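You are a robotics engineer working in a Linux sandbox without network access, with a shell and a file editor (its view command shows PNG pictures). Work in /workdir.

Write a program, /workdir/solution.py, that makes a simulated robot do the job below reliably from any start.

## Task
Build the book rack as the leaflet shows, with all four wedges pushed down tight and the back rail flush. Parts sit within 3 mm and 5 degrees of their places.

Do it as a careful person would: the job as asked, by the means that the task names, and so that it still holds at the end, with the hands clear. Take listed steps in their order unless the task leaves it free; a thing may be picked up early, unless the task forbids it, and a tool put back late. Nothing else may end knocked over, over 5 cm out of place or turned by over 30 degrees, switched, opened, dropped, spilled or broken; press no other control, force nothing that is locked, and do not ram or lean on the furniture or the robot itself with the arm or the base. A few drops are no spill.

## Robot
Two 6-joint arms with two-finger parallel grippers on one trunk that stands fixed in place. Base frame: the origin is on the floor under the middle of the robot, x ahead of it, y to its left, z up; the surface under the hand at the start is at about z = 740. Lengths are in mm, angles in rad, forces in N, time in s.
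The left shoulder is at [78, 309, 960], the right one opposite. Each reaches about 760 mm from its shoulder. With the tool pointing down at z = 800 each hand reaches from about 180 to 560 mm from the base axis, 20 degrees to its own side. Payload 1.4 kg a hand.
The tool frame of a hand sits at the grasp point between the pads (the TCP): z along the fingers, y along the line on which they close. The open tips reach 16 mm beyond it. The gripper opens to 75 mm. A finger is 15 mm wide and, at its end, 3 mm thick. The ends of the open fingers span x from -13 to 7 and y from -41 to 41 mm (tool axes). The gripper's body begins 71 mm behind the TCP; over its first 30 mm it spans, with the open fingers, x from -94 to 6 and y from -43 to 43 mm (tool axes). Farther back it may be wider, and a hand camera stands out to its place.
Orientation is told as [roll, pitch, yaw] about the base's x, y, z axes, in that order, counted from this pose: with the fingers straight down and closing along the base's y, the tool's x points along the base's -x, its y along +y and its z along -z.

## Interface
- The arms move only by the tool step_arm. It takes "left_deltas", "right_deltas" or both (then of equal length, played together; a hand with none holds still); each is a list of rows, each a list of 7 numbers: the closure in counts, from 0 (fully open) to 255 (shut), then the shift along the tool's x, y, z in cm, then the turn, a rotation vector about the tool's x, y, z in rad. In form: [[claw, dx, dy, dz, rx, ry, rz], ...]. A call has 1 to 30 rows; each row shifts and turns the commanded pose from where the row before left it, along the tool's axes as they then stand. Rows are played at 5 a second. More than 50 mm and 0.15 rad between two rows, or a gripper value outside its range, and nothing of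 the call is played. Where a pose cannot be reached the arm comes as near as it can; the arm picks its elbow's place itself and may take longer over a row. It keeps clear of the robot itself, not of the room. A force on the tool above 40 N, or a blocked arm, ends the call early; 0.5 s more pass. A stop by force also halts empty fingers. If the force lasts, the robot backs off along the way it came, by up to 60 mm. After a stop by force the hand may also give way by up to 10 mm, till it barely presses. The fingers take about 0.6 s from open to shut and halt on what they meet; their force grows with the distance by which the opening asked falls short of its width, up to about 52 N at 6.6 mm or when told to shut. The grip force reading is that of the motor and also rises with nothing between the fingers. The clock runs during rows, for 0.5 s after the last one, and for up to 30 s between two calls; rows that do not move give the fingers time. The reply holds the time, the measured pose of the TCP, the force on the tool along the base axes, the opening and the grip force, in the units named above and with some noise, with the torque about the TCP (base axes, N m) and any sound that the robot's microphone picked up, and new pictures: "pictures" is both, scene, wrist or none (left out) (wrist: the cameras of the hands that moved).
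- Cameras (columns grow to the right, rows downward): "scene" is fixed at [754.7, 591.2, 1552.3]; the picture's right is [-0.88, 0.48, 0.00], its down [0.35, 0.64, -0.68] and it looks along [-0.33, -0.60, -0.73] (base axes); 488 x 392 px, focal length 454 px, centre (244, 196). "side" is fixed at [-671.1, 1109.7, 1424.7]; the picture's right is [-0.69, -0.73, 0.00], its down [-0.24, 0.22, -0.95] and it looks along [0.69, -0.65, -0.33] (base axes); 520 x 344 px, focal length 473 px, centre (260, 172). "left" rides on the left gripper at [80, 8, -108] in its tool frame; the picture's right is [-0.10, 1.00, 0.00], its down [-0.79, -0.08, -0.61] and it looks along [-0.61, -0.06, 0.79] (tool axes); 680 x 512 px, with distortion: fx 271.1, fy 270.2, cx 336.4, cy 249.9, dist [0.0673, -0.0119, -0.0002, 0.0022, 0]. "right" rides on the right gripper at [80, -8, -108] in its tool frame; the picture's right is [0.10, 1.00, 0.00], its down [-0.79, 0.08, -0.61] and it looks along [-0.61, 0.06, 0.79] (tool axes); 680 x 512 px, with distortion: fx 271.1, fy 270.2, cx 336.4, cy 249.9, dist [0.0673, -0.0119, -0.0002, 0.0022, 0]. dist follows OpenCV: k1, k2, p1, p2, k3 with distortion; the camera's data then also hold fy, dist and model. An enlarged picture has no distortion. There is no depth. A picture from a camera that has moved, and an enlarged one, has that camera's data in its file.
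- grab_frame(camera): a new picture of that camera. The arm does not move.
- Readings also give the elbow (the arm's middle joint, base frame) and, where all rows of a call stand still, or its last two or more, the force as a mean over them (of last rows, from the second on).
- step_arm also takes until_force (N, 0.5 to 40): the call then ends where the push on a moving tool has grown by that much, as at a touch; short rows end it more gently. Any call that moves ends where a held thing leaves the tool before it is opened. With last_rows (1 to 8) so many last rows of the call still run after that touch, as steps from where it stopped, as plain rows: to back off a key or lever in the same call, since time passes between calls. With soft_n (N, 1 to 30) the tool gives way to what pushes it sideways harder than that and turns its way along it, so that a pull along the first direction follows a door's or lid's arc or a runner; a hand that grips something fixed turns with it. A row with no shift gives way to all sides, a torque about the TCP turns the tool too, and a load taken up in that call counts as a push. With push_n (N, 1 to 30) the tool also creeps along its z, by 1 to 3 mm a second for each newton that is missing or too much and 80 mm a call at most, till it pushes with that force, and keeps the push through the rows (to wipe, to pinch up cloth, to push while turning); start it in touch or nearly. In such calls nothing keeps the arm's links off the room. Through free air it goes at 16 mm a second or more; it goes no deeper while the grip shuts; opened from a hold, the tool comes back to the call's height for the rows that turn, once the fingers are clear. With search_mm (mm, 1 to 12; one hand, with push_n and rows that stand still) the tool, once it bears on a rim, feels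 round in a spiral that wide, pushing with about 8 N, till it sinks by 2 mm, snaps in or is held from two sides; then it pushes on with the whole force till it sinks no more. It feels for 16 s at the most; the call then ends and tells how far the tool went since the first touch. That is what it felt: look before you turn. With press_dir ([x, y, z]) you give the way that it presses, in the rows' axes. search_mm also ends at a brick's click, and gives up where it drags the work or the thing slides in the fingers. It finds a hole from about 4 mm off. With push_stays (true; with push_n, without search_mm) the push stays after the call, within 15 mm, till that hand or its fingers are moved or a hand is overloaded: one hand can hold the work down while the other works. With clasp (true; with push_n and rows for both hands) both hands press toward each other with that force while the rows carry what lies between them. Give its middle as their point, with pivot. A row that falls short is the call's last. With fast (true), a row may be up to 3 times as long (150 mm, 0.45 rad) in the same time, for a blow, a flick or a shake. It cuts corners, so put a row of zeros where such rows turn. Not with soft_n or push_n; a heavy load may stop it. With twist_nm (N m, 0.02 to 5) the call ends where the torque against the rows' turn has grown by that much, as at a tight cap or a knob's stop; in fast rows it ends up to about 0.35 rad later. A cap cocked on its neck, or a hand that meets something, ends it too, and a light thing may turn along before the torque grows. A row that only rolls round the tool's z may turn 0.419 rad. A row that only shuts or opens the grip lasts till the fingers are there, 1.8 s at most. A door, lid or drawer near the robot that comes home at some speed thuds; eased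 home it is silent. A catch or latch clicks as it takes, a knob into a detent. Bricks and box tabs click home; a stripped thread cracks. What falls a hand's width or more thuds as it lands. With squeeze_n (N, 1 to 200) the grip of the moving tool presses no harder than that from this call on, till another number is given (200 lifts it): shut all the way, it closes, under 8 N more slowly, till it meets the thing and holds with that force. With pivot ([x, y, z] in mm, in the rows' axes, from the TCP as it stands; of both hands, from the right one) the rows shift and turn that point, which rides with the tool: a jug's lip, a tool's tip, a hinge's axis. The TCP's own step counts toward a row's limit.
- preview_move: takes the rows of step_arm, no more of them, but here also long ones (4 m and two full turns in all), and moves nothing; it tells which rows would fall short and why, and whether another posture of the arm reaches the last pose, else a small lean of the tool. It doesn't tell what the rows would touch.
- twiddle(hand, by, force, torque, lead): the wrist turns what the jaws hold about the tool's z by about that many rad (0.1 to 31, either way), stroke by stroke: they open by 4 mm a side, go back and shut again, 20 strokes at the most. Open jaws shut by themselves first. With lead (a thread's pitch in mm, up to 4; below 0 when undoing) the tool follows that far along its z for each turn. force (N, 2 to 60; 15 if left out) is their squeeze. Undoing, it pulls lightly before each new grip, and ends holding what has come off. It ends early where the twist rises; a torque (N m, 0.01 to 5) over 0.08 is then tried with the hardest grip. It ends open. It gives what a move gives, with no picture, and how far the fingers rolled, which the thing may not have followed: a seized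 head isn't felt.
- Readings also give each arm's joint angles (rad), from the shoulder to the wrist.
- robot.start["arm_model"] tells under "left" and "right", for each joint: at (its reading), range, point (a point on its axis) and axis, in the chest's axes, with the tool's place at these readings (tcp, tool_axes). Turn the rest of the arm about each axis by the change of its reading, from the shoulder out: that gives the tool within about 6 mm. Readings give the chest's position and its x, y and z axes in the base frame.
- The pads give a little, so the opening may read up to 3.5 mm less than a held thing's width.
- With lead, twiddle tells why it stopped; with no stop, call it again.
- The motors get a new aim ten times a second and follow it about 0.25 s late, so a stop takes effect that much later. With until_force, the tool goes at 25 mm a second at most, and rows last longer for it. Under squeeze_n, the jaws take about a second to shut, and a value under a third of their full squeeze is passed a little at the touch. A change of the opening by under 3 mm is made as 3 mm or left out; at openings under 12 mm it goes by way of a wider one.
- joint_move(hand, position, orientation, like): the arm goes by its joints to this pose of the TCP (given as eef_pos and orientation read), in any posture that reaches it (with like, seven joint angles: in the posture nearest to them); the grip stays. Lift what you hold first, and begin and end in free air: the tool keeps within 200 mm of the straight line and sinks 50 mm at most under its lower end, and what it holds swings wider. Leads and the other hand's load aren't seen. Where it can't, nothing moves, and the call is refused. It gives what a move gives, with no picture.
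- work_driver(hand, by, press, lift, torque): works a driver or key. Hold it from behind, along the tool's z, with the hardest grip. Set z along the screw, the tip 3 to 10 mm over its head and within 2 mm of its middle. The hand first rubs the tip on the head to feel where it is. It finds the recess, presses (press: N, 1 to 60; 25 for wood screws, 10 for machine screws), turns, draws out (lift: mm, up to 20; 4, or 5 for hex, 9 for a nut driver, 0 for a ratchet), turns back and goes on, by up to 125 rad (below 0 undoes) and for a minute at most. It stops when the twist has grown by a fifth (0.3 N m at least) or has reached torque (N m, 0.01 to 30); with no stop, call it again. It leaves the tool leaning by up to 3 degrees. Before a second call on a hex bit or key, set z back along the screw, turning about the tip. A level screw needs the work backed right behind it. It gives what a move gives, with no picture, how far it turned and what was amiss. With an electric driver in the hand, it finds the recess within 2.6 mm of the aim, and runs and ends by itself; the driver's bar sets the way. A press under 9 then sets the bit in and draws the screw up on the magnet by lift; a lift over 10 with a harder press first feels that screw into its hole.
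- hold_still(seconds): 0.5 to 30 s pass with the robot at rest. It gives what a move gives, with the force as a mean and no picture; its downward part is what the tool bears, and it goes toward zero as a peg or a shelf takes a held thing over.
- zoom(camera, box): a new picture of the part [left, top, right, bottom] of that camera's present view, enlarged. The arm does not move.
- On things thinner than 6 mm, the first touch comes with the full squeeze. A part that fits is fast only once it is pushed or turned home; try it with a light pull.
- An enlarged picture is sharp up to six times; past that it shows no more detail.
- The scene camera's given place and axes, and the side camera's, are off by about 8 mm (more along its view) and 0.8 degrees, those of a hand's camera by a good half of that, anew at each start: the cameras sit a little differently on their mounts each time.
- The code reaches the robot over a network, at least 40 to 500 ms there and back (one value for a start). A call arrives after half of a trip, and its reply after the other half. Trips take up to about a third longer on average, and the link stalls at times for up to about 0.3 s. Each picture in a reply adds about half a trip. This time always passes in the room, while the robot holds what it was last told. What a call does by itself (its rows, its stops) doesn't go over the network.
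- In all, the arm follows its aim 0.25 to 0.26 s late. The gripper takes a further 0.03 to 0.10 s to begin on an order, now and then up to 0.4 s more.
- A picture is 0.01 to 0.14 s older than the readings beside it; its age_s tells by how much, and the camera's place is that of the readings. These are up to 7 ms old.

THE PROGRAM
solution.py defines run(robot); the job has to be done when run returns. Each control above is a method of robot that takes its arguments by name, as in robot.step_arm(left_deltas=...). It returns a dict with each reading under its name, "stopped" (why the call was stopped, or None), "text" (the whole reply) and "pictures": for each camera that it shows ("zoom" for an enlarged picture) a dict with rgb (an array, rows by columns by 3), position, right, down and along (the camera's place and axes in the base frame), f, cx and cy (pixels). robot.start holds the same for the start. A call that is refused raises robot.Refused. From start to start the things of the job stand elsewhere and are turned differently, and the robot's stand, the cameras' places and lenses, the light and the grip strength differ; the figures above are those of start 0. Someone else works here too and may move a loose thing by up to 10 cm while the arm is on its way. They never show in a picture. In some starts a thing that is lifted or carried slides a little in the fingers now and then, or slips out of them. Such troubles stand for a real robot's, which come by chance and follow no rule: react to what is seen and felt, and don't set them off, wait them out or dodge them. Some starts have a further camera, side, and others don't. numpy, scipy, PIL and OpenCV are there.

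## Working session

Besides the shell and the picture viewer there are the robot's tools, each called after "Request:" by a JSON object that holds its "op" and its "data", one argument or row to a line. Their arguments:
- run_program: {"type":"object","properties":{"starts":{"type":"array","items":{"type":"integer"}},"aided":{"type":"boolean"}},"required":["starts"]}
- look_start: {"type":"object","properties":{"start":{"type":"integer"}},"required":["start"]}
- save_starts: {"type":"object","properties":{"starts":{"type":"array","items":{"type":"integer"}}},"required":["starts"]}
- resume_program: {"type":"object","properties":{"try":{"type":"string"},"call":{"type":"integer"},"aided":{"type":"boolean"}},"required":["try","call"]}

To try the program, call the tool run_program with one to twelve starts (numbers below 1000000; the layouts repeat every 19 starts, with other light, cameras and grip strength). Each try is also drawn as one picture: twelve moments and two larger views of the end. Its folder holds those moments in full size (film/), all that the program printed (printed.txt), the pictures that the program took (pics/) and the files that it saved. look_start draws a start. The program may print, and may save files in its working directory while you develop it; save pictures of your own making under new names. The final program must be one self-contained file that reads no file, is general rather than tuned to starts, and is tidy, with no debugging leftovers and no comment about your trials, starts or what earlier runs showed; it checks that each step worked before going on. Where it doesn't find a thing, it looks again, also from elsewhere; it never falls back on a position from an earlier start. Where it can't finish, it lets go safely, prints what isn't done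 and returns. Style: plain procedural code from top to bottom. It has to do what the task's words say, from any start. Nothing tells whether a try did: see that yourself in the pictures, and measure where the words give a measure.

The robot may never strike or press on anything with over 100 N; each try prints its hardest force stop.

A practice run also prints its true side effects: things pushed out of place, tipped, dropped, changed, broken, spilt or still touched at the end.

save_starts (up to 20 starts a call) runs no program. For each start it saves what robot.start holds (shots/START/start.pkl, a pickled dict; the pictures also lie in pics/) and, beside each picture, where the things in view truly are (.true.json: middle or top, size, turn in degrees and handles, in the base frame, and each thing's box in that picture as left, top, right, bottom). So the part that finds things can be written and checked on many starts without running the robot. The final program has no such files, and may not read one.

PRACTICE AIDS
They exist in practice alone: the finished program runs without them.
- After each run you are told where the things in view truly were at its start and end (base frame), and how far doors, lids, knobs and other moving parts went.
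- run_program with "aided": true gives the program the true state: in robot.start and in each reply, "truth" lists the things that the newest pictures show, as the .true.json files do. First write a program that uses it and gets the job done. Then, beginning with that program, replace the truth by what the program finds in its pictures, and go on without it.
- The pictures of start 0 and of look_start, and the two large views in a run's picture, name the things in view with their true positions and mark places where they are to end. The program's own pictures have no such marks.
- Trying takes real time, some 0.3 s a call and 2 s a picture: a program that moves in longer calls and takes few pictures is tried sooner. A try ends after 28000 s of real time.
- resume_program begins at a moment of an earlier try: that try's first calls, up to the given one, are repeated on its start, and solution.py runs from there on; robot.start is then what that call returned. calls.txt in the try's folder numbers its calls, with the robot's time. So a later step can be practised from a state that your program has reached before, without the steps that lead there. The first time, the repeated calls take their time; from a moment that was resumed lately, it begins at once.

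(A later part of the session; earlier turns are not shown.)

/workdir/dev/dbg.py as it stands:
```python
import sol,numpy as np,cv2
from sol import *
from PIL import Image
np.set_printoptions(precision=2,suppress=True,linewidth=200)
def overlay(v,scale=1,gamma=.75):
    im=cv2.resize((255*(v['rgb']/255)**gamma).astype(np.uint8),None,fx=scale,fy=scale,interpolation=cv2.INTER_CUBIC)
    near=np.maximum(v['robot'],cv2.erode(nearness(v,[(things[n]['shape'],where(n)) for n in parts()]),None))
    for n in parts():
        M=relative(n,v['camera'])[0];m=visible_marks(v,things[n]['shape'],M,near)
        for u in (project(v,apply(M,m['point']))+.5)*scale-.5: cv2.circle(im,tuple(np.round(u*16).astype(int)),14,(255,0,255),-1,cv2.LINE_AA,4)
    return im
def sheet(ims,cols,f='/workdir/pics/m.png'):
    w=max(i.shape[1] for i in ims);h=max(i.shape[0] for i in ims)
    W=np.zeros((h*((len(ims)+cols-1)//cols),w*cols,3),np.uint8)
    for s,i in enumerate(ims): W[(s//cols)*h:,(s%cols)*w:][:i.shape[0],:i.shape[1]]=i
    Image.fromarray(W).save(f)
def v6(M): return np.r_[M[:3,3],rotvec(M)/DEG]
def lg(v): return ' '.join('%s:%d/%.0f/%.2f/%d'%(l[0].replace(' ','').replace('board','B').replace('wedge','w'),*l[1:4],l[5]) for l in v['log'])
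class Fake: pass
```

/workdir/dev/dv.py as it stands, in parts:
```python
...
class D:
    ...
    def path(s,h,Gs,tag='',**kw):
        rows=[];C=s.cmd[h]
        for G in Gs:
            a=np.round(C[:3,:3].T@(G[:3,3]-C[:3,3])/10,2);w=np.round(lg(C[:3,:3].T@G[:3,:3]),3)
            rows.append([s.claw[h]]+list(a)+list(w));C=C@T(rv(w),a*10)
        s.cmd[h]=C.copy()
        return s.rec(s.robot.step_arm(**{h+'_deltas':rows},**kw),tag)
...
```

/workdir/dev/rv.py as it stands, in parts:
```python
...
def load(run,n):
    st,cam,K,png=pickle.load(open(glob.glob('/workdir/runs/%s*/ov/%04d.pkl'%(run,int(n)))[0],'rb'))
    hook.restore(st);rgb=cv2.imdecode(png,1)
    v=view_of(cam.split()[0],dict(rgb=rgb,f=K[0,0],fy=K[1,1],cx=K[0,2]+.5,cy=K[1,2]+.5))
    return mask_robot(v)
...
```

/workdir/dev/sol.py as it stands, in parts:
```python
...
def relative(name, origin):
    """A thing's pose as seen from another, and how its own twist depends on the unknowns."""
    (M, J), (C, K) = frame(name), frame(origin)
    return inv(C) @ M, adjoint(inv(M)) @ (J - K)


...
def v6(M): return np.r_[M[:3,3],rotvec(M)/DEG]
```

```bash
cd /workdir; cat src/e_motion.py src/f_steps.py
```

```text
# ---------------------------------------------------------------- moving

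FRICTION = np.array([0.45, 1.4, 1.2, 1.2, 1.1, 0.8]) * DEG
STIFFNESS = np.array([80, 80, 80, 10, 10, 10]) * 1000.0
LIGHT_PULL = np.array([1.5, 1.5, 1.5, 6, 6, 4]) * DEG
WEIGHT = {"left board": 1.2, "right board": 1.2, "divider": 0.6, "rail": 0.6}
UP = np.array([0, 0, 1.0])
# Room that the arms keep out of, counted from the stands: the leaflet behind, the other kit to the left, the wall to the right.
KEEP_OUT = np.array([(165, 450, -650, 50, 0, 40), (200, 450, -650, 50, 0, 280), (-220, 150, 215, 900, 0, 25),
                     (-220, 150, 420, 900, 0, 180), (-900, 500, -1200, -860, 0, 900)], float).reshape(-1, 3, 2)


def aimed(heading, lean):
    """The tool's axes when it leans so far from straight down, pointing toward this heading, its camera behind."""
    return turn(z=heading) @ turn(y=-lean) @ DOWN


def joints_for(hand, tool):
    """The joint readings at which the tool truly has this pose, kept within the joints' ranges."""
    q = inverse(hand, inv(where(hand + " base")) @ tool)[0] - joint_error(hand)
    q[2] = max(q[2], 0.45)
    return np.clip(q, JOINT_RANGE[:, 0] + 0.035, JOINT_RANGE[:, 1] - 0.035)


def tool_at(hand, q):
    return where(hand + " base") @ forward(hand, q + joint_error(hand))[0]


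def strain(hand, tool):
    """How near a pose is to the end of the arm's reach or of a joint's range: 0 is easy, over 1 is too near."""
    q, room = inverse(hand, inv(where(hand + " base")) @ tool)
    q = q - joint_error(hand)
    free = np.minimum(q - JOINT_RANGE[:, 0], JOINT_RANGE[:, 1] - q).min()
    return max(0, (0.35 - free) / 0.29, (60 - room) / 52, (q[2] - 2.5) / 0.3, (abs(q[0]) - 1.1) / 0.4, (abs(q[4] - np.pi / 2) - 0.9) / 0.4)


def obstacles(hand, leaving_out=()):
    """The boxes of all that an arm must not touch, each with its pose."""
    boxes = [(things[n]["shape"]["boxes"], where(n)) for n in parts() if n not in leaving_out and n != arms[hand]["holds"]]
    boxes += [(solid["boxes"] * norm(M[:3, :3], axis=0)[:, None], M / np.r_[norm(M[:3, :3], axis=0), 1])
              for solid, M in robot_solids(OTHER[hand]) if len(solid["boxes"])]
    return boxes + ([(KEEP_OUT, where("stands"))] if "stands" in parts() else [])


def gap(dots, boxes):
    """The least distance from points in the room to boxes; below 0 inside one."""
    least = 200.0
    for b, M in boxes:
        out = np.abs(apply(inv(M), dots)[:, None] - b.mean(2)) - np.diff(b)[..., 0] / 2
        least = min(least, np.min(norm(np.maximum(out, 0), axis=2) + np.minimum(out.max(2), 0)))
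    return least


def arm_dots(hand, q, opening):
    """Points all over an arm at these joint readings, and over what it holds."""
    tool, held = tool_at(hand, q), arms[hand]["holds"]
    solids = gripper_solids(tool, opening) + link_solids(hand, q)[1:]
    if held:
        solids.append((things[held]["shape"], tool @ things[held]["pose"]))
    return np.vstack([apply(M, solid["dots"]) for solid, M in solids])


def clearance(hand, q, opening, boxes):
    """How far an arm keeps from boxes; the table counts as 10 mm lower than it is."""
    dots = arm_dots(hand, q, opening)
    return min(gap(dots, boxes), dots[:, 2].min() - TABLE + 10)


def send(hand, commands, **options):
    """Plays joint commands as rows. Gives why the arm was stopped, or None."""
    arm, rows, poses = arms[hand], [], []
    last = arm["command"]
    for q in commands:
        goal, start = forward(hand, np.clip(q, JOINT_RANGE[:, 0] + 0.005, JOINT_RANGE[:, 1] - 0.005))[0], last
        distance, angle = apart(start, goal)
        count = int(max(distance / 45, angle / 8)) + 1
        for i in range(count):
            step = inv(last) @ blend(start, goal, (i + 1) / count)
            move, twist = np.round(step[:3, 3] / 10, 2), np.round(rotvec(step), 3)
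            last = last @ pose(cv2.Rodrigues(twist)[0], move * 10)
            rows.append([arm["claw"], *move.tolist(), *twist.tolist()])
            poses.append(last)
    for i in range(0, len(rows), 30):
        reply = note(session["robot"].step_arm(**{hand + "_deltas": rows[i:i + 30]}, **options))
        arm["command"] = poses[i:i + 30][-1]
        short = [text for key, text in reply.items() if key.startswith(hand + " hand out of reach")]
        if short and not reply["stopped"]:
            session["dev"]("SHORT", short)  # DEV
            note(session["robot"].joint_move(hand=hand, position=reply[hand + "_eef_pos"], orientation=reply[hand + "_orientation"]))
        if short or reply["stopped"]:
            arm.update(command=reading(reply, hand), aim=arm["q"], way=np.zeros(6))
            return reply["stopped"] or short[0]
    return None


def give(hand, q, force, point):
    """By how much the soft joints must be commanded past these angles to push with this force at this point of the tool."""
    tool, twists, _ = forward(hand, q + joint_error(hand))
    return np.r_[force, np.cross(apply(tool, point), force)] @ twists / STIFFNESS


def led(hand, path, force=np.zeros(3), point=np.zeros(3)):
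    """The commands that take the arm along these joint readings, pushing with a force, or with one for each of them.

    Each joint is led by as much as friction holds it back."""
    arm, commands = arms[hand], []
    for q, push in zip(path, np.broadcast_to(force, (len(path), 3))):
        arm["way"], arm["aim"] = np.clip(arm["way"] + (q - arm["aim"]) / 0.001, -1, 1), q
        lead = arm["lead"].mean(0) + arm["way"] * np.diff(arm["lead"], axis=0)[0] / 2
        commands.append(q + lead + give(hand, q, push, point) + give(hand, q, UP * WEIGHT.get(arm["holds"], 0), (0, 0, 15)))
    return commands


def rest(hand):
    """The commands that let the arm come to rest and then take the lead off."""
    arm = arms[hand]
    commands = led(hand, [arm["aim"]])
    arm["way"] = np.zeros(6)
    return commands + led(hand, [arm["aim"]])


def line(hand, stops, speed):
    """Joint readings along straight lines from the present aim through these tool poses, at so many mm a row."""
    path, start = [], tool_at(hand, arms[hand]["aim"])
    for stop in stops:
        distance, angle = apart(start, stop)
        count = int(max(distance, 4 * angle) / speed) + 1
        path += [joints_for(hand, blend(start, stop, (i + 1) / count)) for i in range(count)]
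        start = stop
    return path


def glide(hand, *stops, speed=6):
    """Moves along straight lines."""
    return send(hand, led(hand, line(hand, stops, speed)) + rest(hand))


def tow(hand, *stops, speed=6):
    """Moves along straight lines against friction: where the arm falls short it aims farther, up to a light pull."""
    path, extra = line(hand, stops, speed), np.zeros(6)
    stopped = send(hand, led(hand, path))
    for _ in range(4):
        distance, angle = apart(where(hand), stops[-1])
        if stopped or (distance < 3 and angle < 1):
            break
        short = path[-1] - arms[hand]["q"]
        extra = np.clip(extra + short + np.clip(short / 0.003, -1, 1) * FRICTION * 0.1, -LIGHT_PULL, LIGHT_PULL)
        stopped = send(hand, [led(hand, path[-1:])[0] + extra] * 2)


def route(hand, goal, level):
    """Joint readings that lead up to a level, across and down to the goal."""
    start = tool_at(hand, arms[hand]["aim"])
    over = [joints_for(hand, shift(z=max(0, level - M[2, 3])) @ M) for M in (start, goal)]
    stops, path = [arms[hand]["aim"], *over, joints_for(hand, goal)], [arms[hand]["aim"]]
    for a, b in zip(stops, stops[1:]):
        if norm(b - a) > 1e-4:
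            count = int(max(np.abs(b - a).max() / 0.075, apart(tool_at(hand, a), tool_at(hand, b))[0] / 22)) + 2
            path += [a + (b - a) * (1 - np.cos(np.pi * (i + 1) / count)) / 2 for i in range(count)]
    return path


def travel(hand, goal, margin=22):
    """Goes to a tool pose by the lowest way that keeps clear of everything."""
    boxes = obstacles(hand)
    lowest, options = min(goal[2, 3], where(hand)[2, 3]), []
    for lift in (0, 25, 50, 80, 110, 145, 180, 230):
        path = route(hand, goal, lowest + lift)
        tools = [tool_at(hand, q) for q in path]
        gaps = np.array([clearance(hand, q, arms[hand]["opening"], boxes) for q in path])
        ends = [gaps[k] - 2 + 0.15 * np.array([apart(M, tools[k])[0] for M in tools]) for k in (0, -1)]
        options.append((np.max(np.minimum(margin, np.minimum(*ends)) - gaps), lift, path))
        if options[-1][0] <= 0:
            break
    short, _, path = min(options, key=lambda option: option[0])
    if short > margin - 6 or gaps[-1] < 0:
        raise Trouble("the %s hand has no clear way" % hand)
    if send(hand, led(hand, path[1:]) + rest(hand)):
        raise Trouble("the %s hand was stopped on its way" % hand)


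def run_up(hand, goal, direction):
    """Joint readings that back off a little and come to a pose with every joint turning as it will for a move this way."""
    q = joints_for(hand, goal)
    way = np.where(joints_for(hand, shift(*direction) @ goal) >= q, 1, -1)
    return [q - way * FRICTION * share for share in (0.4, 0.8, 0.8, 0.79, 0.55, 0.3, 0.1, 0)]


def settle(hand, goal, direction=-UP, within=0.8):
    """Brings the tool to a pose in free air as exactly as it will go, learning the joints' friction."""
    arm = arms[hand]
    for _ in range(3):
        commands = led(hand, run_up(hand, goal, direction))
        side = (arm["way"] > 0).astype(int), np.arange(6)
        if send(hand, commands + commands[-1:] + rest(hand)):
            raise Trouble("the %s hand was stopped" % hand)
        arm["lead"][side] += 0.7 * (arm["aim"] - arm["q"])
        arm["lead"] = np.clip(arm["lead"], np.outer([-1.6, 0.4], FRICTION), np.outer([-0.4, 1.6], FRICTION))
        session["dev"]("settle", hand, (arm["aim"] - arm["q"]) / DEG, apart(where(hand), goal))  # DEV
        distance, angle = apart(where(hand), goal)
        if distance < within and angle < within / 2:
            break


def relax(hand):
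    """Takes the push off: the arm is to stay where it is."""
    arms[hand].update(aim=arms[hand]["q"], way=np.zeros(6))
    send(hand, led(hand, [arms[hand]["q"]]))


def set_claw(hand, opening):
    arms[hand]["claw"] = int(np.clip(round(255 * (1 - opening / 75)), 0, 255))
    note(session["robot"].step_arm(**{hand + "_deltas": [[arms[hand]["claw"], 0, 0, 0, 0, 0, 0]] * 3}))


def park(hand):
    travel(hand, shift(100, 580, 1000) @ aimed(50, 8) if hand == "left" else shift(250, -295, 1000) @ aimed(0, 8))


def camera_toward(hand, target, heading, tilt, distance):
    """The tool pose from which the hand's camera sees a point past the fingers, looking so far from straight down."""
    axes = aimed(heading, tilt - 18)
    return shift(*target) @ axes @ shift(*-(arms[hand]["mount"][:3, 3] + distance * np.array([-np.sin(18 * DEG), 0, np.cos(18 * DEG)])))


# ---------------------------------------------------------------- getting to know the table

WORKSPACE = ((230, 740), (-520, 620))
UPRIGHT = [np.eye(4)]
IN_PLACE = spread(0.6, 0.6, 1, 1, 0.5, 0.5)


def view_from(hand, target, swing, tilt, distance):
    """Takes a hand's camera to a view of a point, swung so far from the way that the arm points. Tells whether it could."""
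    heading = np.arctan2(target[1] - 300 * SIDE[hand], target[0] - 60) / DEG + swing
    goal = camera_toward(hand, target, heading, tilt, distance)
    if strain(hand, goal) > 1:
        return False
    travel(hand, goal)
    return True


def watch(hand, target, heading, room):
    """Takes a free hand's camera to where it sees a point from about this heading, well clear of all else."""
    boxes, options = obstacles(hand), []
    for swing in (0, 15, -15, 30, -30, 45, -45):
        for tilt in (62, 52, 42):
            for distance in (260, 310, 360, 420):
                goal = camera_toward(hand, target, heading + swing, tilt, distance)
                if strain(hand, goal) < 1:
                    options.append((strain(hand, goal) + abs(swing) / 60 + (62 - tilt) / 50 + distance / 250, goal))
    set_claw(hand, 75)
    for _, goal in sorted(options, key=lambda option: option[0]):
        sight = np.linspace(target, (goal @ arms[hand]["mount"])[:3, 3], 30)[3:]
        if gap(sight, boxes) > 0 and clearance(hand, joints_for(hand, goal), 75, boxes) > room:
            return travel(hand, goal)
    raise Trouble("the %s hand finds no place to watch from" % hand)


def views_of(region):
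    """Views of a region of the table, one after the other: the fixed camera's, then the hands' from several sides."""
    corners = np.array([(x, y, z) for x in region[0] for y in region[1] for z in (TABLE, TABLE + 100)])
    yield photograph("scene", corners)
    x, y = np.mean(region, 1)
    for hand in sorted(HANDS, key=lambda hand: -SIDE[hand] * y):
        own = (x, y + SIDE[hand] * max(0, np.ptp(region[1]) / 2 - 400), TABLE)
        for swing, tilt in ((0, 40), (-35, 45), (35, 45), (0, 55)):
            if view_from(hand, own, swing * SIDE[hand], tilt, 430):
                yield photograph(hand)
        park(hand)
        yield photograph("scene", corners)


def seek(name, solid, rests, region):
    if name in things:
        things[name]["shape"] = None
    for view in views_of(region):
        match_all(view)
        if find(view, name, solid, rests, region):
            return
    raise Trouble("the %s was not found" % name)


def survey():
    """Finds the kit, and sets the arms and cameras right by looking at it from several sides."""
    start = session["robot"].start
    for hand in HANDS:
        if not match_fingers(hand, start["pictures"][hand]):
            raise Trouble("the %s camera does not show its fingers" % hand)
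    for hand in HANDS:
        park(hand)
    seek("stands", FULL_STANDS, turned(UPRIGHT, 30, 1), WORKSPACE)
    things["stands"].update(shape=STANDS, play=np.zeros((6, 6)))
    for name, (solid, place) in KIT.items():
        believe(name, spread(0.6, 0.4, 0.4, 0.6, 0.3, 0.5), parent="stands", pose=place, shape=solid, play=IN_PLACE)
    x, y = where("stands")[:2, 3]
    seek("shelf", SHELF, turned(UPRIGHT, 90), ((x - 200, x + 130), (y - 560, y - 40)))
    seek("rail", RAIL, turned(UPRIGHT, 90, 2), ((x - 245, x + 130), (y - 720, y - 40)))
    for hand in HANDS:
        s = SIDE[hand]
        shelf, stand = where("shelf")[:3, 3], apply(where("stands"), (-60, -300 + 240 * s, 0))
        for target, swing, tilt, distance in ((shelf, 0, 42, 430), (stand, -15 * s, 45, 330), (shelf, -35 * s, 48, 340)):
            if view_from(hand, target, swing, tilt, distance):
                look(hand)
        park(hand)
```

```bash
cd /workdir; cat src/g_hands.py src/h_steps.py; cat solution.py; cat dev/hook.py
```

```text
# ---------------------------------------------------------------- taking and letting go

IN_HAND = spread(2.5, 0.2, 2.5, 0.7, 3, 0.7)


def reverse(name):
    """Counts a part that looks the same from both ends as turned round."""
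    at, A = things[name]["at"], adjoint(turn(z=180))
    things[name]["pose"] = things[name]["pose"] @ turn(z=180)
    session["cov"][at, :] = A @ session["cov"][at, :]
    session["cov"][:, at] = session["cov"][:, at] @ A.T
    things[name]["play"] = A @ things[name]["play"] @ A.T


def recheck(name, hand):
    """Tells whether a part is where it is thought to be. A loose part that is not is sought round that place."""
    if shows(hand, name):
        return True
    if things[name]["parent"] is not None:
        raise Trouble("the %s is not in its place" % name)
    before = where(name)
    x, y = before[:2, 3]
    glide(hand, shift(z=70) @ where(hand), speed=15)
    park(hand)
    seek(name, things[name]["shape"], turned([pose(before[:3, :3], (0, 0, 0))], 90, 2), ((x - 130, x + 130), (y - 130, y + 130)))
    return False


def choose_grip(name, grips, opening, hands, later):
    """The hand and the grip that reach a part most easily, both where it is and at its later poses."""
    options = []
    for hand in hands:
        for yaw in (0, 180) if name in WEDGES + ["rail"] else (0,):
            for grip, cost in grips:
                here = where(name) @ turn(z=yaw)
                worst = max(strain(hand, M @ grip) for M in (here, *later))
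                if worst < 1:
                    options.append((worst + cost, hand, grip, yaw))
    boxes = {hand: obstacles(hand, [name]) for hand in hands}
    ranked = []
    for cost, hand, grip, yaw in sorted(options, key=lambda option: option[0])[:25]:
        room = min(clearance(hand, joints_for(hand, shift(z=z) @ where(name) @ turn(z=yaw) @ grip), opening, boxes[hand]) for z in (0, 30))
        if room > 3:
            ranked.append((cost + max(0, 14 - room) / 10, hand, grip, yaw))
    if not ranked:
        raise Trouble("no hand can reach the " + name)
    cost, hand, grip, yaw = min(ranked, key=lambda option: option[0])
    session["dev"]("grip", name, cost, hand, yaw)  # DEV
    if yaw:
        reverse(name)
    return hand, grip


def take(name, grips, width, hands=HANDS, later=()):
    """Grips a part where it stands, looking at it from close by first. Gives the hand."""
    for _ in range(5):
        hand, grip = choose_grip(name, grips, width + 24, hands, later)
        set_claw(hand, width + 24)
        travel(hand, shift(z=45) @ where(name) @ grip)
        if not recheck(name, hand):
            continue
        settle(hand, shift(z=24) @ where(name) @ grip, within=1.5)
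        if not recheck(name, hand):
            continue
        glide(hand, shift(z=14) @ where(name) @ grip, where(name) @ grip, speed=4)
        session["dev"]("grasp error", v6(inv(where(name) @ grip) @ where(hand)))  # DEV
        set_claw(hand, 0)
        session["dev"]("closed", arms[hand]["opening"], v6(inv(where(name) @ grip) @ where(hand)))  # DEV
        if width - 5 < arms[hand]["opening"] < width + 2:
            relax(hand)
            seize(hand, name, grip)
            return hand
        set_claw(hand, width + 24)
        glide(hand, shift(z=45) @ where(hand))
    raise Trouble("the %s could not be gripped" % name)


def seize(hand, name, grip):
    """Notes a part as held. The pads have turned it square to them and drawn it to their middle."""
    off = twist_of(inv(grip) @ inv(where(name)) @ where(hand))
    grip = grip @ expo(off * (1, 0, 1, 0, 1, 0))
    A = adjoint(grip)
    believe(name, A @ spread(1, 0.3, 1, 0.7, 1, 0.7) @ A.T, parent=hand, pose=inv(grip), play=A @ IN_HAND @ A.T)
    arms[hand]["holds"] = name


def grip_for(hand, M):
    """The tool pose that puts the held part at this pose."""
    return M @ inv(things[arms[hand]["holds"]]["pose"])


def release(hand, parent, place, cov, play):
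    """Opens the hand and lifts it away. The part is then taken to be at this place on its parent."""
    name = arms[hand]["holds"]
    relax(hand)
    set_claw(hand, arms[hand]["opening"] + 18)
    arms[hand]["holds"] = None
    believe(name, cov, parent=parent, pose=place, play=play)
    glide(hand, shift(z=40) @ where(hand))


def flat_at(M):
    """The pose on the table under this one."""
    return shift(M[0, 3], M[1, 3], TABLE) @ turn(z=yaw_of(M))


# ---------------------------------------------------------------- the steps of the leaflet

def rail_grips(places, rolls=(0,)):
    return [(shift(0, y, 21) @ turn(y=roll) @ aimed(heading, lean), abs(y) / 300 + abs(roll) / 20 + abs(lean - 25) / 100)
            for y in places for heading in (90,) for lean in (10, 25, 40) for roll in rolls]


def clear_rail():
    """Stands the rail to the right of the stands, out of the way."""
    spots = [where("stands") @ shift(-100, -735, 0) @ turn(z=yaw) for yaw in (90, -90)]
    grips = rail_grips((0, 40, -40, 80, -80), (0, 12, -12, 24, -24))
    hand = take("rail", grips, 12, ["right"])
    glide(hand, shift(z=30) @ where(hand))
    look(hand)
    spot = min(spots, key=lambda M: strain(hand, grip_for(hand, M)))
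    travel(hand, grip_for(hand, shift(z=25) @ spot))
    look(hand)
    settle(hand, grip_for(hand, shift(z=14) @ spot), within=2)
    glide(hand, grip_for(hand, shift(z=-3) @ spot), speed=3)
    release(hand, None, flat_at(where("rail")), spread(3, 3, 0.2, 0.1, 0.1, 2), ON_TABLE)
    recheck("rail", hand)
    park(hand)


def shelf_way(goal):
    """Poses along which the shelf slides to the goal, as clear of the stands as can be."""
    start = where("shelf")
    boxes = [(things[n]["shape"]["boxes"], where(n)) for n in parts() if n != "shelf"]
    square = pose(goal[:3, :3], start[:3, 3])
    ways = []
    for along in (0.5, 0.75, 1):
        for back in (along, 0.25, 0):
            bend = blend(start, square, along)
            bend[:2, 3] += (goal - start)[:2, 3] * (back, along)
            way = [blend(a, b, share) for a, b in ((start, bend), (bend, goal)) for share in np.arange(1, 7) / 6]
            ways.append((min(20, *[gap(apply(M, SHELF["dots"]), boxes) + 3 * (i < 2) for i, M in enumerate(way)]), -len(ways), way))
    return max(ways, key=lambda option: option[:2])[2]


def place_shelf():
    """Step 1: slides the shelf by a tenon to where both hands can work on it."""
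    grips = [(shift(x, 140 * end, 41) @ turn(y=roll) @ aimed(heading * end, lean), abs(roll) / 12 + abs(lean - 25) / 100 + (heading > 0) / 4)
             for x in (-32, 32) for end in (1, -1) for heading in (-90, 90) for lean in (10, 25, 40) for roll in (0, 12, -12, 24, -24)]
    goal = where("stands") @ shift(-166, -376, 0)
    for _ in range(5):
        if apart(goal, where("shelf"))[1] > 90:
            reverse("shelf")
        distance, angle = apart(goal, where("shelf"))
        session["dev"]("shelf off", distance, angle)  # DEV
        room = min(gap(apply(where("shelf") @ shift(y=y), BOARD["dots"]), [(STANDS["boxes"], where("stands"))]) for y in (-176, 176))
        if distance < 12 and angle < 3 and room > 9:
            return
        hand = take("shelf", grips, 28, later=shelf_way(goal)[5::6])
        tow(hand, *[grip_for(hand, M) for M in shelf_way(goal)], speed=10)
        session["dev"]("dragged", v6(inv(goal) @ where("shelf")))  # DEV
        release(hand, None, flat_at(where("shelf")), spread(3, 3, 0.2, 0.1, 0.1, 2), ON_TABLE)
        recheck("shelf", hand)
        park(hand)
    raise Trouble("the shelf is not where it can be worked on")


def on_shelf(name):
    return inv(where("shelf")) @ where(name)


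def held_to(hand, place):
    """The tool pose that puts the held part at this place on the shelf."""
    return grip_for(hand, where("shelf") @ place)


def inspect(points, touched=()):
    """Looks at some points of the rack with both hands' cameras. Parts that were touched may have moved."""
    for name in touched:
        doubt(name, things[name]["play"])
    fits = [look(hand, None if arms[hand]["holds"] else apply(where("shelf"), points)) for hand in HANDS]
    return {name: max(fit.get(name) or 0 for fit in fits) for name in parts()}


def fit_board(hand):
    """Step 2: slides an end board over the tenons, up to the shoulder."""
    name, s = hand + " board", SIDE[hand]
    grips = [(shift(-3, 0, 75) @ aimed(0, lean), abs(lean - 25) / 50) for lean in (10, 18, 25, 32, 40)]
    joint = [(x, s * y, z) for x in (-75, 75) for y in (80, 175) for z in (0, 125)]
    take(name, grips, 15, [hand], [where("shelf") @ shift(y=s * y) for y in (117, 175)])
    glide(hand, shift(z=30) @ where(hand))
    travel(hand, held_to(hand, shift(0, s * 178, 20)))
    watch(OTHER[hand], apply(where("shelf"), (0, s * 145, 45)), s * 75, 135)
    inspect(joint, [name])
    aside = 0.0
    for _ in range(12):
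        settle(hand, held_to(hand, shift(aside, s * 169, 4)), within=1.3)
        inspect(joint)
        session["dev"]("hover", v6(on_shelf(name)))  # DEV
        glide(hand, held_to(hand, shift(aside, s * 167, -1)), held_to(hand, shift(aside, s * 150, -1)), speed=2.5)
        inspect(joint, ["shelf"])
        session["dev"]("in", v6(on_shelf(name)))  # DEV
        if s * on_shelf(name)[1, 3] < 159.5:
            break
        aside = np.clip(aside - 0.6 * on_shelf(name)[0, 3], -3, 3)
        glide(hand, held_to(hand, shift(aside, s * 172, 8)))
    else:
        raise Trouble("the %s does not go onto the tenons" % name)
    for _ in range(3):
        tow(hand, held_to(hand, shift(0, s * 113, 0)), speed=4)
        things["shelf"]["pose"] = where("shelf") @ shift(y=s * min(0, s * on_shelf(name)[1, 3] - 117.5))
        inspect(joint, ["shelf"])
        session["dev"]("home", v6(on_shelf(name)))  # DEV
        if s * on_shelf(name)[1, 3] < 118.7:
            break
    release(hand, "shelf", shift(y=s * 118), spread(0.7, 1, 0.2, 0.5, 0.2, 0.7), spread(0.3, 1, 0.1, 1, 0.1, 1))
    inspect(joint, ["shelf"])
    session["dev"]("left", v6(on_shelf(name)))  # DEV
    park(OTHER[hand])
    park(hand)


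import sys
sys.path.insert(0,'/workdir/dev')
import sol,hook
from sol import *
def run(robot):
    R=hook.install(robot,'/workdir/runs/018_start16/ck/0138.pkl')
    try:
        for n in WEDGES: things[n]['play']*=0
        take('wedge 4',[(shift(0,3,66)@aimed(-90,20),0)],10,['left'])
        glide('left',shift(z=45)@where('left'))
        hook.checkpoint('held')
        P=np.array([400,60,930.])
        for yaw,hd in ((0,70),(50,60),(-50,85)):
            travel('left',grip_for('left',shift(*P)@turn(z=yaw)))
            look('left');look('left',apply(where('wedge 4'),WEDGE['dots']))
            travel('right',camera_toward('right',P+(0,0,25),hd,75,230))
            look('right',apply(where('wedge 4'),WEDGE['dots']))
    except Trouble as e: print(e)
    finally: hook.finish()
"""dev harness: logs, overlays, checkpoints"""
import sys,pickle,time,os,traceback,copy
import sol,dbg,numpy as np,cv2
from sol import *
from dbg import v6,lg
class Rec:
    def __init__(s,robot,n=0): s.robot=robot;s.start=robot.start;s.n=n;s.t=0;s.pics=0;s.last=robot.start;s.log=[]
    def __getattr__(s,k):
        f=getattr(s.robot,k)
        if k=='Refused' or not callable(f): return f
        def g(**kw):
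            r=f(**kw);s.n+=1;s.t=r.get('t',s.t);s.pics+=len(r.get('pictures',{}))
            if 't' in r:
                s.last=r;s.log.append((s.n,k,kw,{a:b for a,b in r.items() if a not in('pictures','text')},{h:dict(c=arms[h]['command'],aim=arms[h]['aim']) for h in arms}))
            if r.get('stopped'): dev('STOPPED',k,r['stopped'])
            for a,b in r.items():
                if 'sound' in a.lower() or 'hear' in a.lower() or 'micro' in a.lower(): dev('SOUND',a,b)
            if 'truth' in r: s.truth=r['truth']
            return r
        return g
R=None;T0=time.time()
def dev(*a):
    with open('dev.txt','a') as f: print('%d %.0f'%(R.n,R.t),*[round(x,2) if isinstance(x,float) else (np.array(x) if isinstance(x,tuple) else x) for x in a],file=f)
def state(): return copy.deepcopy((things,arms,{k:v for k,v in session.items() if k not in('robot','view','dev')}))
def restore(st):
    st=copy.deepcopy(st)
    things.clear();things.update(st[0]);arms.clear();arms.update(st[1]);session.update(st[2])
    for n,t in things.items():
        if t['shape'] is not None: t['shape']=SH(n)
def SH(n): return sol.KIT[n][0] if n in sol.KIT else {'shelf':sol.SHELF,'rail':sol.RAIL,'stands':sol.STANDS}[n]
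def slim():
    st=({n:dict(t,shape=None if t['shape'] is None else 1) for n,t in things.items()},arms,{k:v for k,v in session.items() if k not in('robot','view','dev')})
    return copy.deepcopy(st)
def checkpoint(tag=''):
    os.makedirs('ck',exist_ok=True);pickle.dump(slim(),open('ck/%04d.pkl'%R.n,'wb'));dev('CHECKPOINT',tag,'real %.0f'%(time.time()-T0))
def install(robot,ck=None):
    global R
    R=Rec(robot,int(os.path.basename(ck)[:4]) if ck else 0);session['dev']=dev;os.makedirs('ov',exist_ok=True)
    ph,ma,fi=sol.photograph,sol.match_all,sol.find
    def save(v):
        cv2.imwrite('ov/%04d.jpg'%R.n,dbg.overlay(v)[...,::-1],[1,88]);dev('see',v['camera'],lg(v));v['log']=[]
    def keep(v): pickle.dump((slim(),v['camera'],v['K'],cv2.imencode('.png',v['rgb'])[1]),open('ov/%04d.pkl'%R.n,'wb'))
    def match_all(v,*a,**k): keep(v);r=ma(v,*a,**k);save(v);return r
    def find(v,*a,**k): keep(v);r=fi(v,*a,**k);save(v);return r
    sol.match_all,sol.find=match_all,find
    if ck:
        restore(pickle.load(open(ck,'rb')));session['robot']=R
    return R
def finish():
    pickle.dump(R.log,open('log.pkl','wb'));print('calls',R.n,'pics',R.pics,'t',R.t,'real %.0f'%(time.time()-T0))
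```

```bash
cd /workdir; cat dev/rv.py dev/dbg.py dev/mont.py dev/lg.py dev/ed.py dev/build.sh; ls runs/019_start16 runs/019_start16/ov; cat runs/019_start16/dev.txt | tail -40
```

```text
"""re-match a saved view: rv.py run call [x0 y0 x1 y1 scale]"""
import sys,pickle;sys.path.insert(0,'/workdir/dev')
import sol,dbg,hook,glob
from sol import *
def load(run,n):
    st,cam,K,png=pickle.load(open(glob.glob('/workdir/runs/%s*/ov/%04d.pkl'%(run,int(n)))[0],'rb'))
    hook.restore(st);rgb=cv2.imdecode(png,1)
    v=view_of(cam.split()[0],dict(rgb=rgb,f=K[0,0],fy=K[1,1],cx=K[0,2]+.5,cy=K[1,2]+.5))
    return mask_robot(v)
if __name__=='__main__':
    ims=[]
    for a in sys.argv[2:]:
        a=[int(x) for x in a.split(',')]
        v=load(sys.argv[1],a[0]);match_all(v);print(dbg.lg(v))
        if len(a)>1:
            s=a[5];ims.append(dbg.overlay(v,s)[a[2]*s:a[4]*s,a[1]*s:a[3]*s])
        else: ims.append(dbg.overlay(v))
    dbg.sheet(ims,min(2,len(ims)))
import sol,numpy as np,cv2
from sol import *
from PIL import Image
np.set_printoptions(precision=2,suppress=True,linewidth=200)
def overlay(v,scale=1,gamma=.75):
    im=cv2.resize((255*(v['rgb']/255)**gamma).astype(np.uint8),None,fx=scale,fy=scale,interpolation=cv2.INTER_CUBIC)
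    near=np.maximum(v['robot'],cv2.erode(nearness(v,[(things[n]['shape'],where(n)) for n in parts()]),None))
    for n in parts():
        M=relative(n,v['camera'])[0];m=visible_marks(v,things[n]['shape'],M,near)
        for u in (project(v,apply(M,m['point']))+.5)*scale-.5: cv2.circle(im,tuple(np.round(u*16).astype(int)),14,(255,0,255),-1,cv2.LINE_AA,4)
    return im
def sheet(ims,cols,f='/workdir/pics/m.png'):
    w=max(i.shape[1] for i in ims);h=max(i.shape[0] for i in ims)
    W=np.zeros((h*((len(ims)+cols-1)//cols),w*cols,3),np.uint8)
    for s,i in enumerate(ims): W[(s//cols)*h:,(s%cols)*w:][:i.shape[0],:i.shape[1]]=i
    Image.fromarray(W).save(f)
def v6(M): return np.r_[M[:3,3],rotvec(M)/DEG]
def lg(v): return ' '.join('%s:%d/%.0f/%.2f/%d'%(l[0].replace(' ','').replace('board','B').replace('wedge','w'),*l[1:4],l[5]) for l in v['log'])
class Fake: pass
import sys
from PIL import Image
cols=int(sys.argv[1]);fs=sys.argv[2:]
ims=[Image.open(f).convert('RGB') for f in fs]
w=max(i.size[0] for i in ims);h=max(i.size[1] for i in ims)
W=Image.new('RGB',(w*cols,h*((len(ims)+cols-1)//cols)))
for s,i in enumerate(ims): W.paste(i,((s%cols)*w,(s//cols)*h))
W.save('/workdir/pics/m.png')
import sys,pickle;sys.path.insert(0,'/workdir/dev')
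import sol,dbg
from sol import *
L=pickle.load(open(sys.argv[1]+'/log.pkl','rb'));a,b=map(int,sys.argv[2:4])
for i,(n,k,kw,r,st) in enumerate(L):
    if a<=n<=b and k!='grab_frame':
        for h in HANDS:
            if h+'_deltas' in kw:
                c=L[i+1][4][h]['c'] if i+1<len(L) else st[h]['c']
                q=inverse(h,reading(r,h))[0]
                print(n,'%.0f'%r['t'],h,len(kw[h+'_deltas']),np.array(r[h+'_eef_pos']),'q',q/DEG,'cmd-q',(inverse(h,c)[0]-q)/DEG,np.array(r[h+'_ft_force']),r[h+'_opening'],{x:y for x,y in r.items() if not x.startswith(('left','right','chest')) and x!='t' and y})
def sub(f,a,b,n=1):
    f='/workdir/src/'+f
    s=open(f).read();assert a in s,(f,a);assert n==0 or s.count(a)==n,(f,a,s.count(a));open(f,'w').write(s.replace(a,b))
def fn(f,name,new):
    """replace top-level function"""
    import re
    f='/workdir/src/'+f
    s=open(f).read();m=re.search(r'^def %s\(.*?(?=^\S|\Z)'%name,s[:],re.S|re.M)
    i=s.index('def %s('%name);i=re.search(r'^def %s\('%name,s,re.M).start();m=re.search(r'\n\n\n(?=\S)|\n*\Z',s[i:]);j=i+m.start()
    open(f,'w').write(s[:i]+new.strip('\n')+s[j:] if new.strip() else s[:i]+s[j:].lstrip('\n'))
def add(f,new):
    f='/workdir/src/'+f
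    s=open(f).read().rstrip('\n');open(f,'w').write(s+'\n\n\n'+new.strip('\n')+'\n\n\n')
cd /workdir/src && cat [a-z]_*.py > /workdir/dev/sol.py && cat >> /workdir/dev/sol.py <<'F'
def v6(M): return np.r_[M[:3,3],rotvec(M)/DEG]
F
runs/019_start16:
calls.txt
ck
dev.txt
film
film.png
log.pkl
ov
pics
printed.txt
solution.py

runs/019_start16/ov:
0142.jpg
0142.pkl
0146.jpg
0146.pkl
0152.jpg
0152.pkl
0153.jpg
0153.pkl
0155.jpg
0155.pkl
0157.jpg
0157.pkl
0158.jpg
0158.pkl
0160.jpg
0160.pkl
0162.jpg
0162.pkl
0163.jpg
0163.pkl
0165.jpg
0165.pkl
138 0 grip wedge 4 0.0 left 0
142 373 see left camera stands:238/4/1.00/2 shelf:11/0/1.00/7 leftB:47/0/0.94/15 w4:30/2/0.94/3 w3:22/1/0.87/1 w2:17/0/0.95/0 w1:15/0/1.00/0
143 377 settle left [-0.08  0.16 -0.46  0.17 -0.01 -0.35] [3.13 0.43]
144 380 settle left [-0.03 -0.53 -0.1   0.25  0.16  0.23] [2.87 0.45]
145 383 settle left [-0.09 -0.29  0.1   0.05  0.   -0.29] [1.04 0.32]
146 383 see left camera stands:223/4/1.00/2 leftB:24/0/0.93/1 w4:35/0/0.95/0 w3:24/0/0.85/1 w2:19/0/0.95/0 w1:15/0/0.92/0
147 386 grasp error [-0.21 -0.71 -0.98  0.26 -0.   -0.5 ]
148 388 closed 9.2 [-0.33 -0.71 -1.04  0.26 -0.   -0.5 ]
150 392 CHECKPOINT held real 423
152 397 see left camera shelf:105/3/0.95/2 leftB:89/0/0.95/48 rightB:12/0/0.86/0 w4:38/3/0.88/1 stands:35/0/1.00/4 divider:19/0/0.92/3
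153 397 see left camera shelf:129/0/0.99/3 rightB:47/0/0.97/3 w4:124/1/0.89/1 leftB:128/0/0.94/1 stands:97/0/1.00/3 divider:27/0/1.00/1
155 404 see right camera w4:168/12/0.58/2 w4:168/15/0.80/5 MOVED:0/0/0.00/0
157 409 see left camera shelf:113/4/0.98/0 rightB:86/0/0.89/2 leftB:107/0/0.93/22 rail:67/0/0.98/1 stands:51/0/0.95/1 w4:43/4/0.70/5 w4:43/9/0.90/5 MOVED:0/0/0.00/0 divider:45/0/0.94/1
158 409 see left camera w4:114/2/0.89/1 stands:88/0/1.00/1 divider:37/0/1.00/2 leftB:31/0/0.79/0 leftB:31/9/0.79/0 shelf:15/0/1.00/0
160 414 see right camera w4:116/11/0.34/7 w4:116/23/0.57/1 w4:116/81/0.54/0
162 421 see left camera shelf:146/2/0.84/3 shelf:146/4/0.84/2 stands:174/0/1.00/4 leftB:91/0/0.90/7 rightB:63/0/0.89/1 rail:53/0/1.00/0 divider:56/0/0.96/2 w4:38/0/0.85/0 w2:26/0/0.61/0 w1:22/0/0.74/1
163 421 see left camera shelf:391/0/0.92/3 leftB:236/0/0.92/1 rightB:157/0/0.97/2 w4:116/1/0.84/0 w4:116/20/0.85/0
165 429 see right camera w4:193/13/0.63/3 w4:193/18/0.33/2 w4:193/54/0.95/5 MOVED:0/0/0.00/0
```

```bash
cd /workdir; python3 dev/mont.py 2 runs/019_start16/ov/0155.jpg runs/019_start16/ov/0160.jpg runs/019_start16/ov/0165.jpg runs/019_start16/ov/0158.jpg
```

```text
(no output)
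```

View /workdir/pics/m.png

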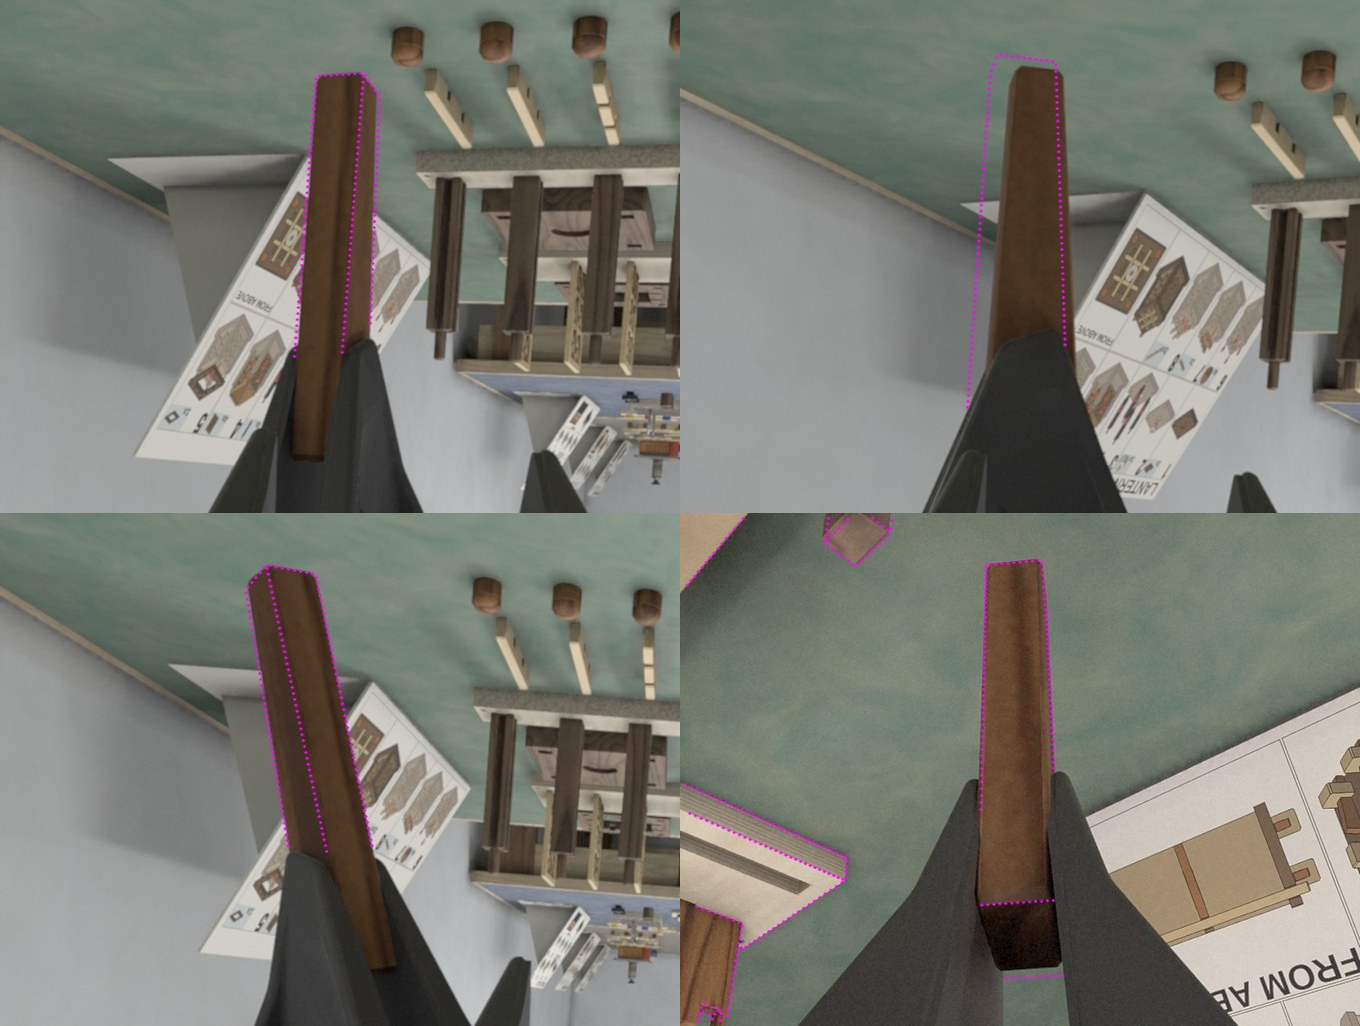

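```bash
cd /workdir; cat > /tmp/w1.py <<'E'
import sys;sys.path.insert(0,'/workdir/dev')
from rv import *
ims=[]
for n,box in ((160,(280,40,440,400)),(155,(270,50,430,410)),(165,(220,30,400,390))):
    v=load('019_start16',n)
    im=(255*(v['rgb']/255)**.55).astype(np.uint8)[box[1]:box[3],box[0]:box[2]]
    ims.append(cv2.resize(im,None,fx=3,fy=3,interpolation=cv2.INTER_CUBIC))
    print(v['K'], v6(relative('wedge 4',v['camera'])[0]))
dbg.sheet(ims,3)
E
python3 /tmp/w1.py; cat shots/16/pics/*scene*.true.json | head -c 2500
```

```text
[[1026.4    0.   421.2]
 [   0.  1026.4  579.7]
 [   0.     0.     1. ]] [ -15.8  -102.12  204.61  -56.91  -75.77  -81.96]
[[1054.6    0.   395.1]
 [   0.  1054.6  560.6]
 [   0.     0.     1. ]] [  -8.38  -98.29  210.33  -12.3  -112.56 -120.98]
[[910.4   0.  633.1]
 [  0.  910.4 558.1]
 [  0.    0.    1. ]] [-64.68 -94.79 171.85 -31.79  89.03 102.4 ]
{"time_s": 0.0, "things": [{"name": "maple shelf", "centre": [544.0, -61.0, 759.0], "size": [310.0, 120.0, 39.0], "yaw": 108.0, "tilt": 0, "foot_top_z": [740.0, 779.0], "box": [88, 176, 227, 269]}, {"name": "walnut end board", "centre": [515.0, 255.0, 806.0], "size": [15.0, 132.0, 120.0], "yaw": -90.0, "tilt": 0, "foot_top_z": [746.0, 866.0], "box": [239, 278, 295, 342]}, {"name": "walnut end board", "centre": [515.0, -315.0, 806.0], "size": [15.0, 132.0, 120.0], "yaw": -90.0, "tilt": 0, "foot_top_z": [746.0, 866.0], "box": [65, 116, 129, 168]}, {"name": "cherry wedge", "centre": [340.0, 260.0, 782.0], "size": [20.0, 10.0, 76.0], "yaw": -90.0, "tilt": 0, "foot_top_z": [744.0, 820.0], "box": [323, 244, 336, 262]}, {"name": "cherry wedge", "centre": [340.0, 210.0, 782.0], "size": [20.0, 10.0, 76.0], "yaw": -90.0, "tilt": 0, "foot_top_z": [744.0, 820.0], "box": [306, 228, 317, 247]}, {"name": "cherry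 wedge", "centre": [340.0, 160.0, 782.0], "size": [20.0, 10.0, 76.0], "yaw": -90.0, "tilt": 0, "foot_top_z": [744.0, 820.0], "box": [289, 213, 299, 232]}, {"name": "cherry wedge", "centre": [340.0, 110.0, 782.0], "size": [20.0, 10.0, 76.0], "yaw": -90.0, "tilt": 0, "foot_top_z": [744.0, 820.0], "box": [272, 198, 282, 217]}, {"name": "cherry divider", "centre": [515.0, -385.0, 793.0], "size": [12.0, 120.0, 91.0], "yaw": -90.0, "tilt": 0, "foot_top_z": [748.0, 839.0], "box": [57, 110, 107, 149]}, {"name": "notched back rail", "centre": [315.0, -62.0, 754.0], "size": [278.0, 12.0, 28.0], "yaw": -74.0, "tilt": 0, "foot_top_z": [740.0, 768.0], "box": [183, 140, 284, 195]}, {"name": "cherry cap", "centre": [370.0, 490.0, 749.0], "size": [20.0, 20.0, 19.0], "yaw": -90.0, "tilt": 0, "foot_top_z": [740.0, 759.0], "box": [401, 347, 413, 360]}, {"name": "cherry cap", "centre": [425.0, 490.0, 749.0], "size": [20.0, 20.0, 19.0], "yaw": -90.0, "tilt": 0, "foot_top_z": [740.0, 759.0], "box": [383, 368, 396, 381]}, {"name": "cherry cap", "centre": [480.0, 490.0, 749.0], "size": [20.0, 20.0, 19.0], "yaw": -90.0, "tilt": 0, "foot_top_z": [740.0, 759.0]}]}
```

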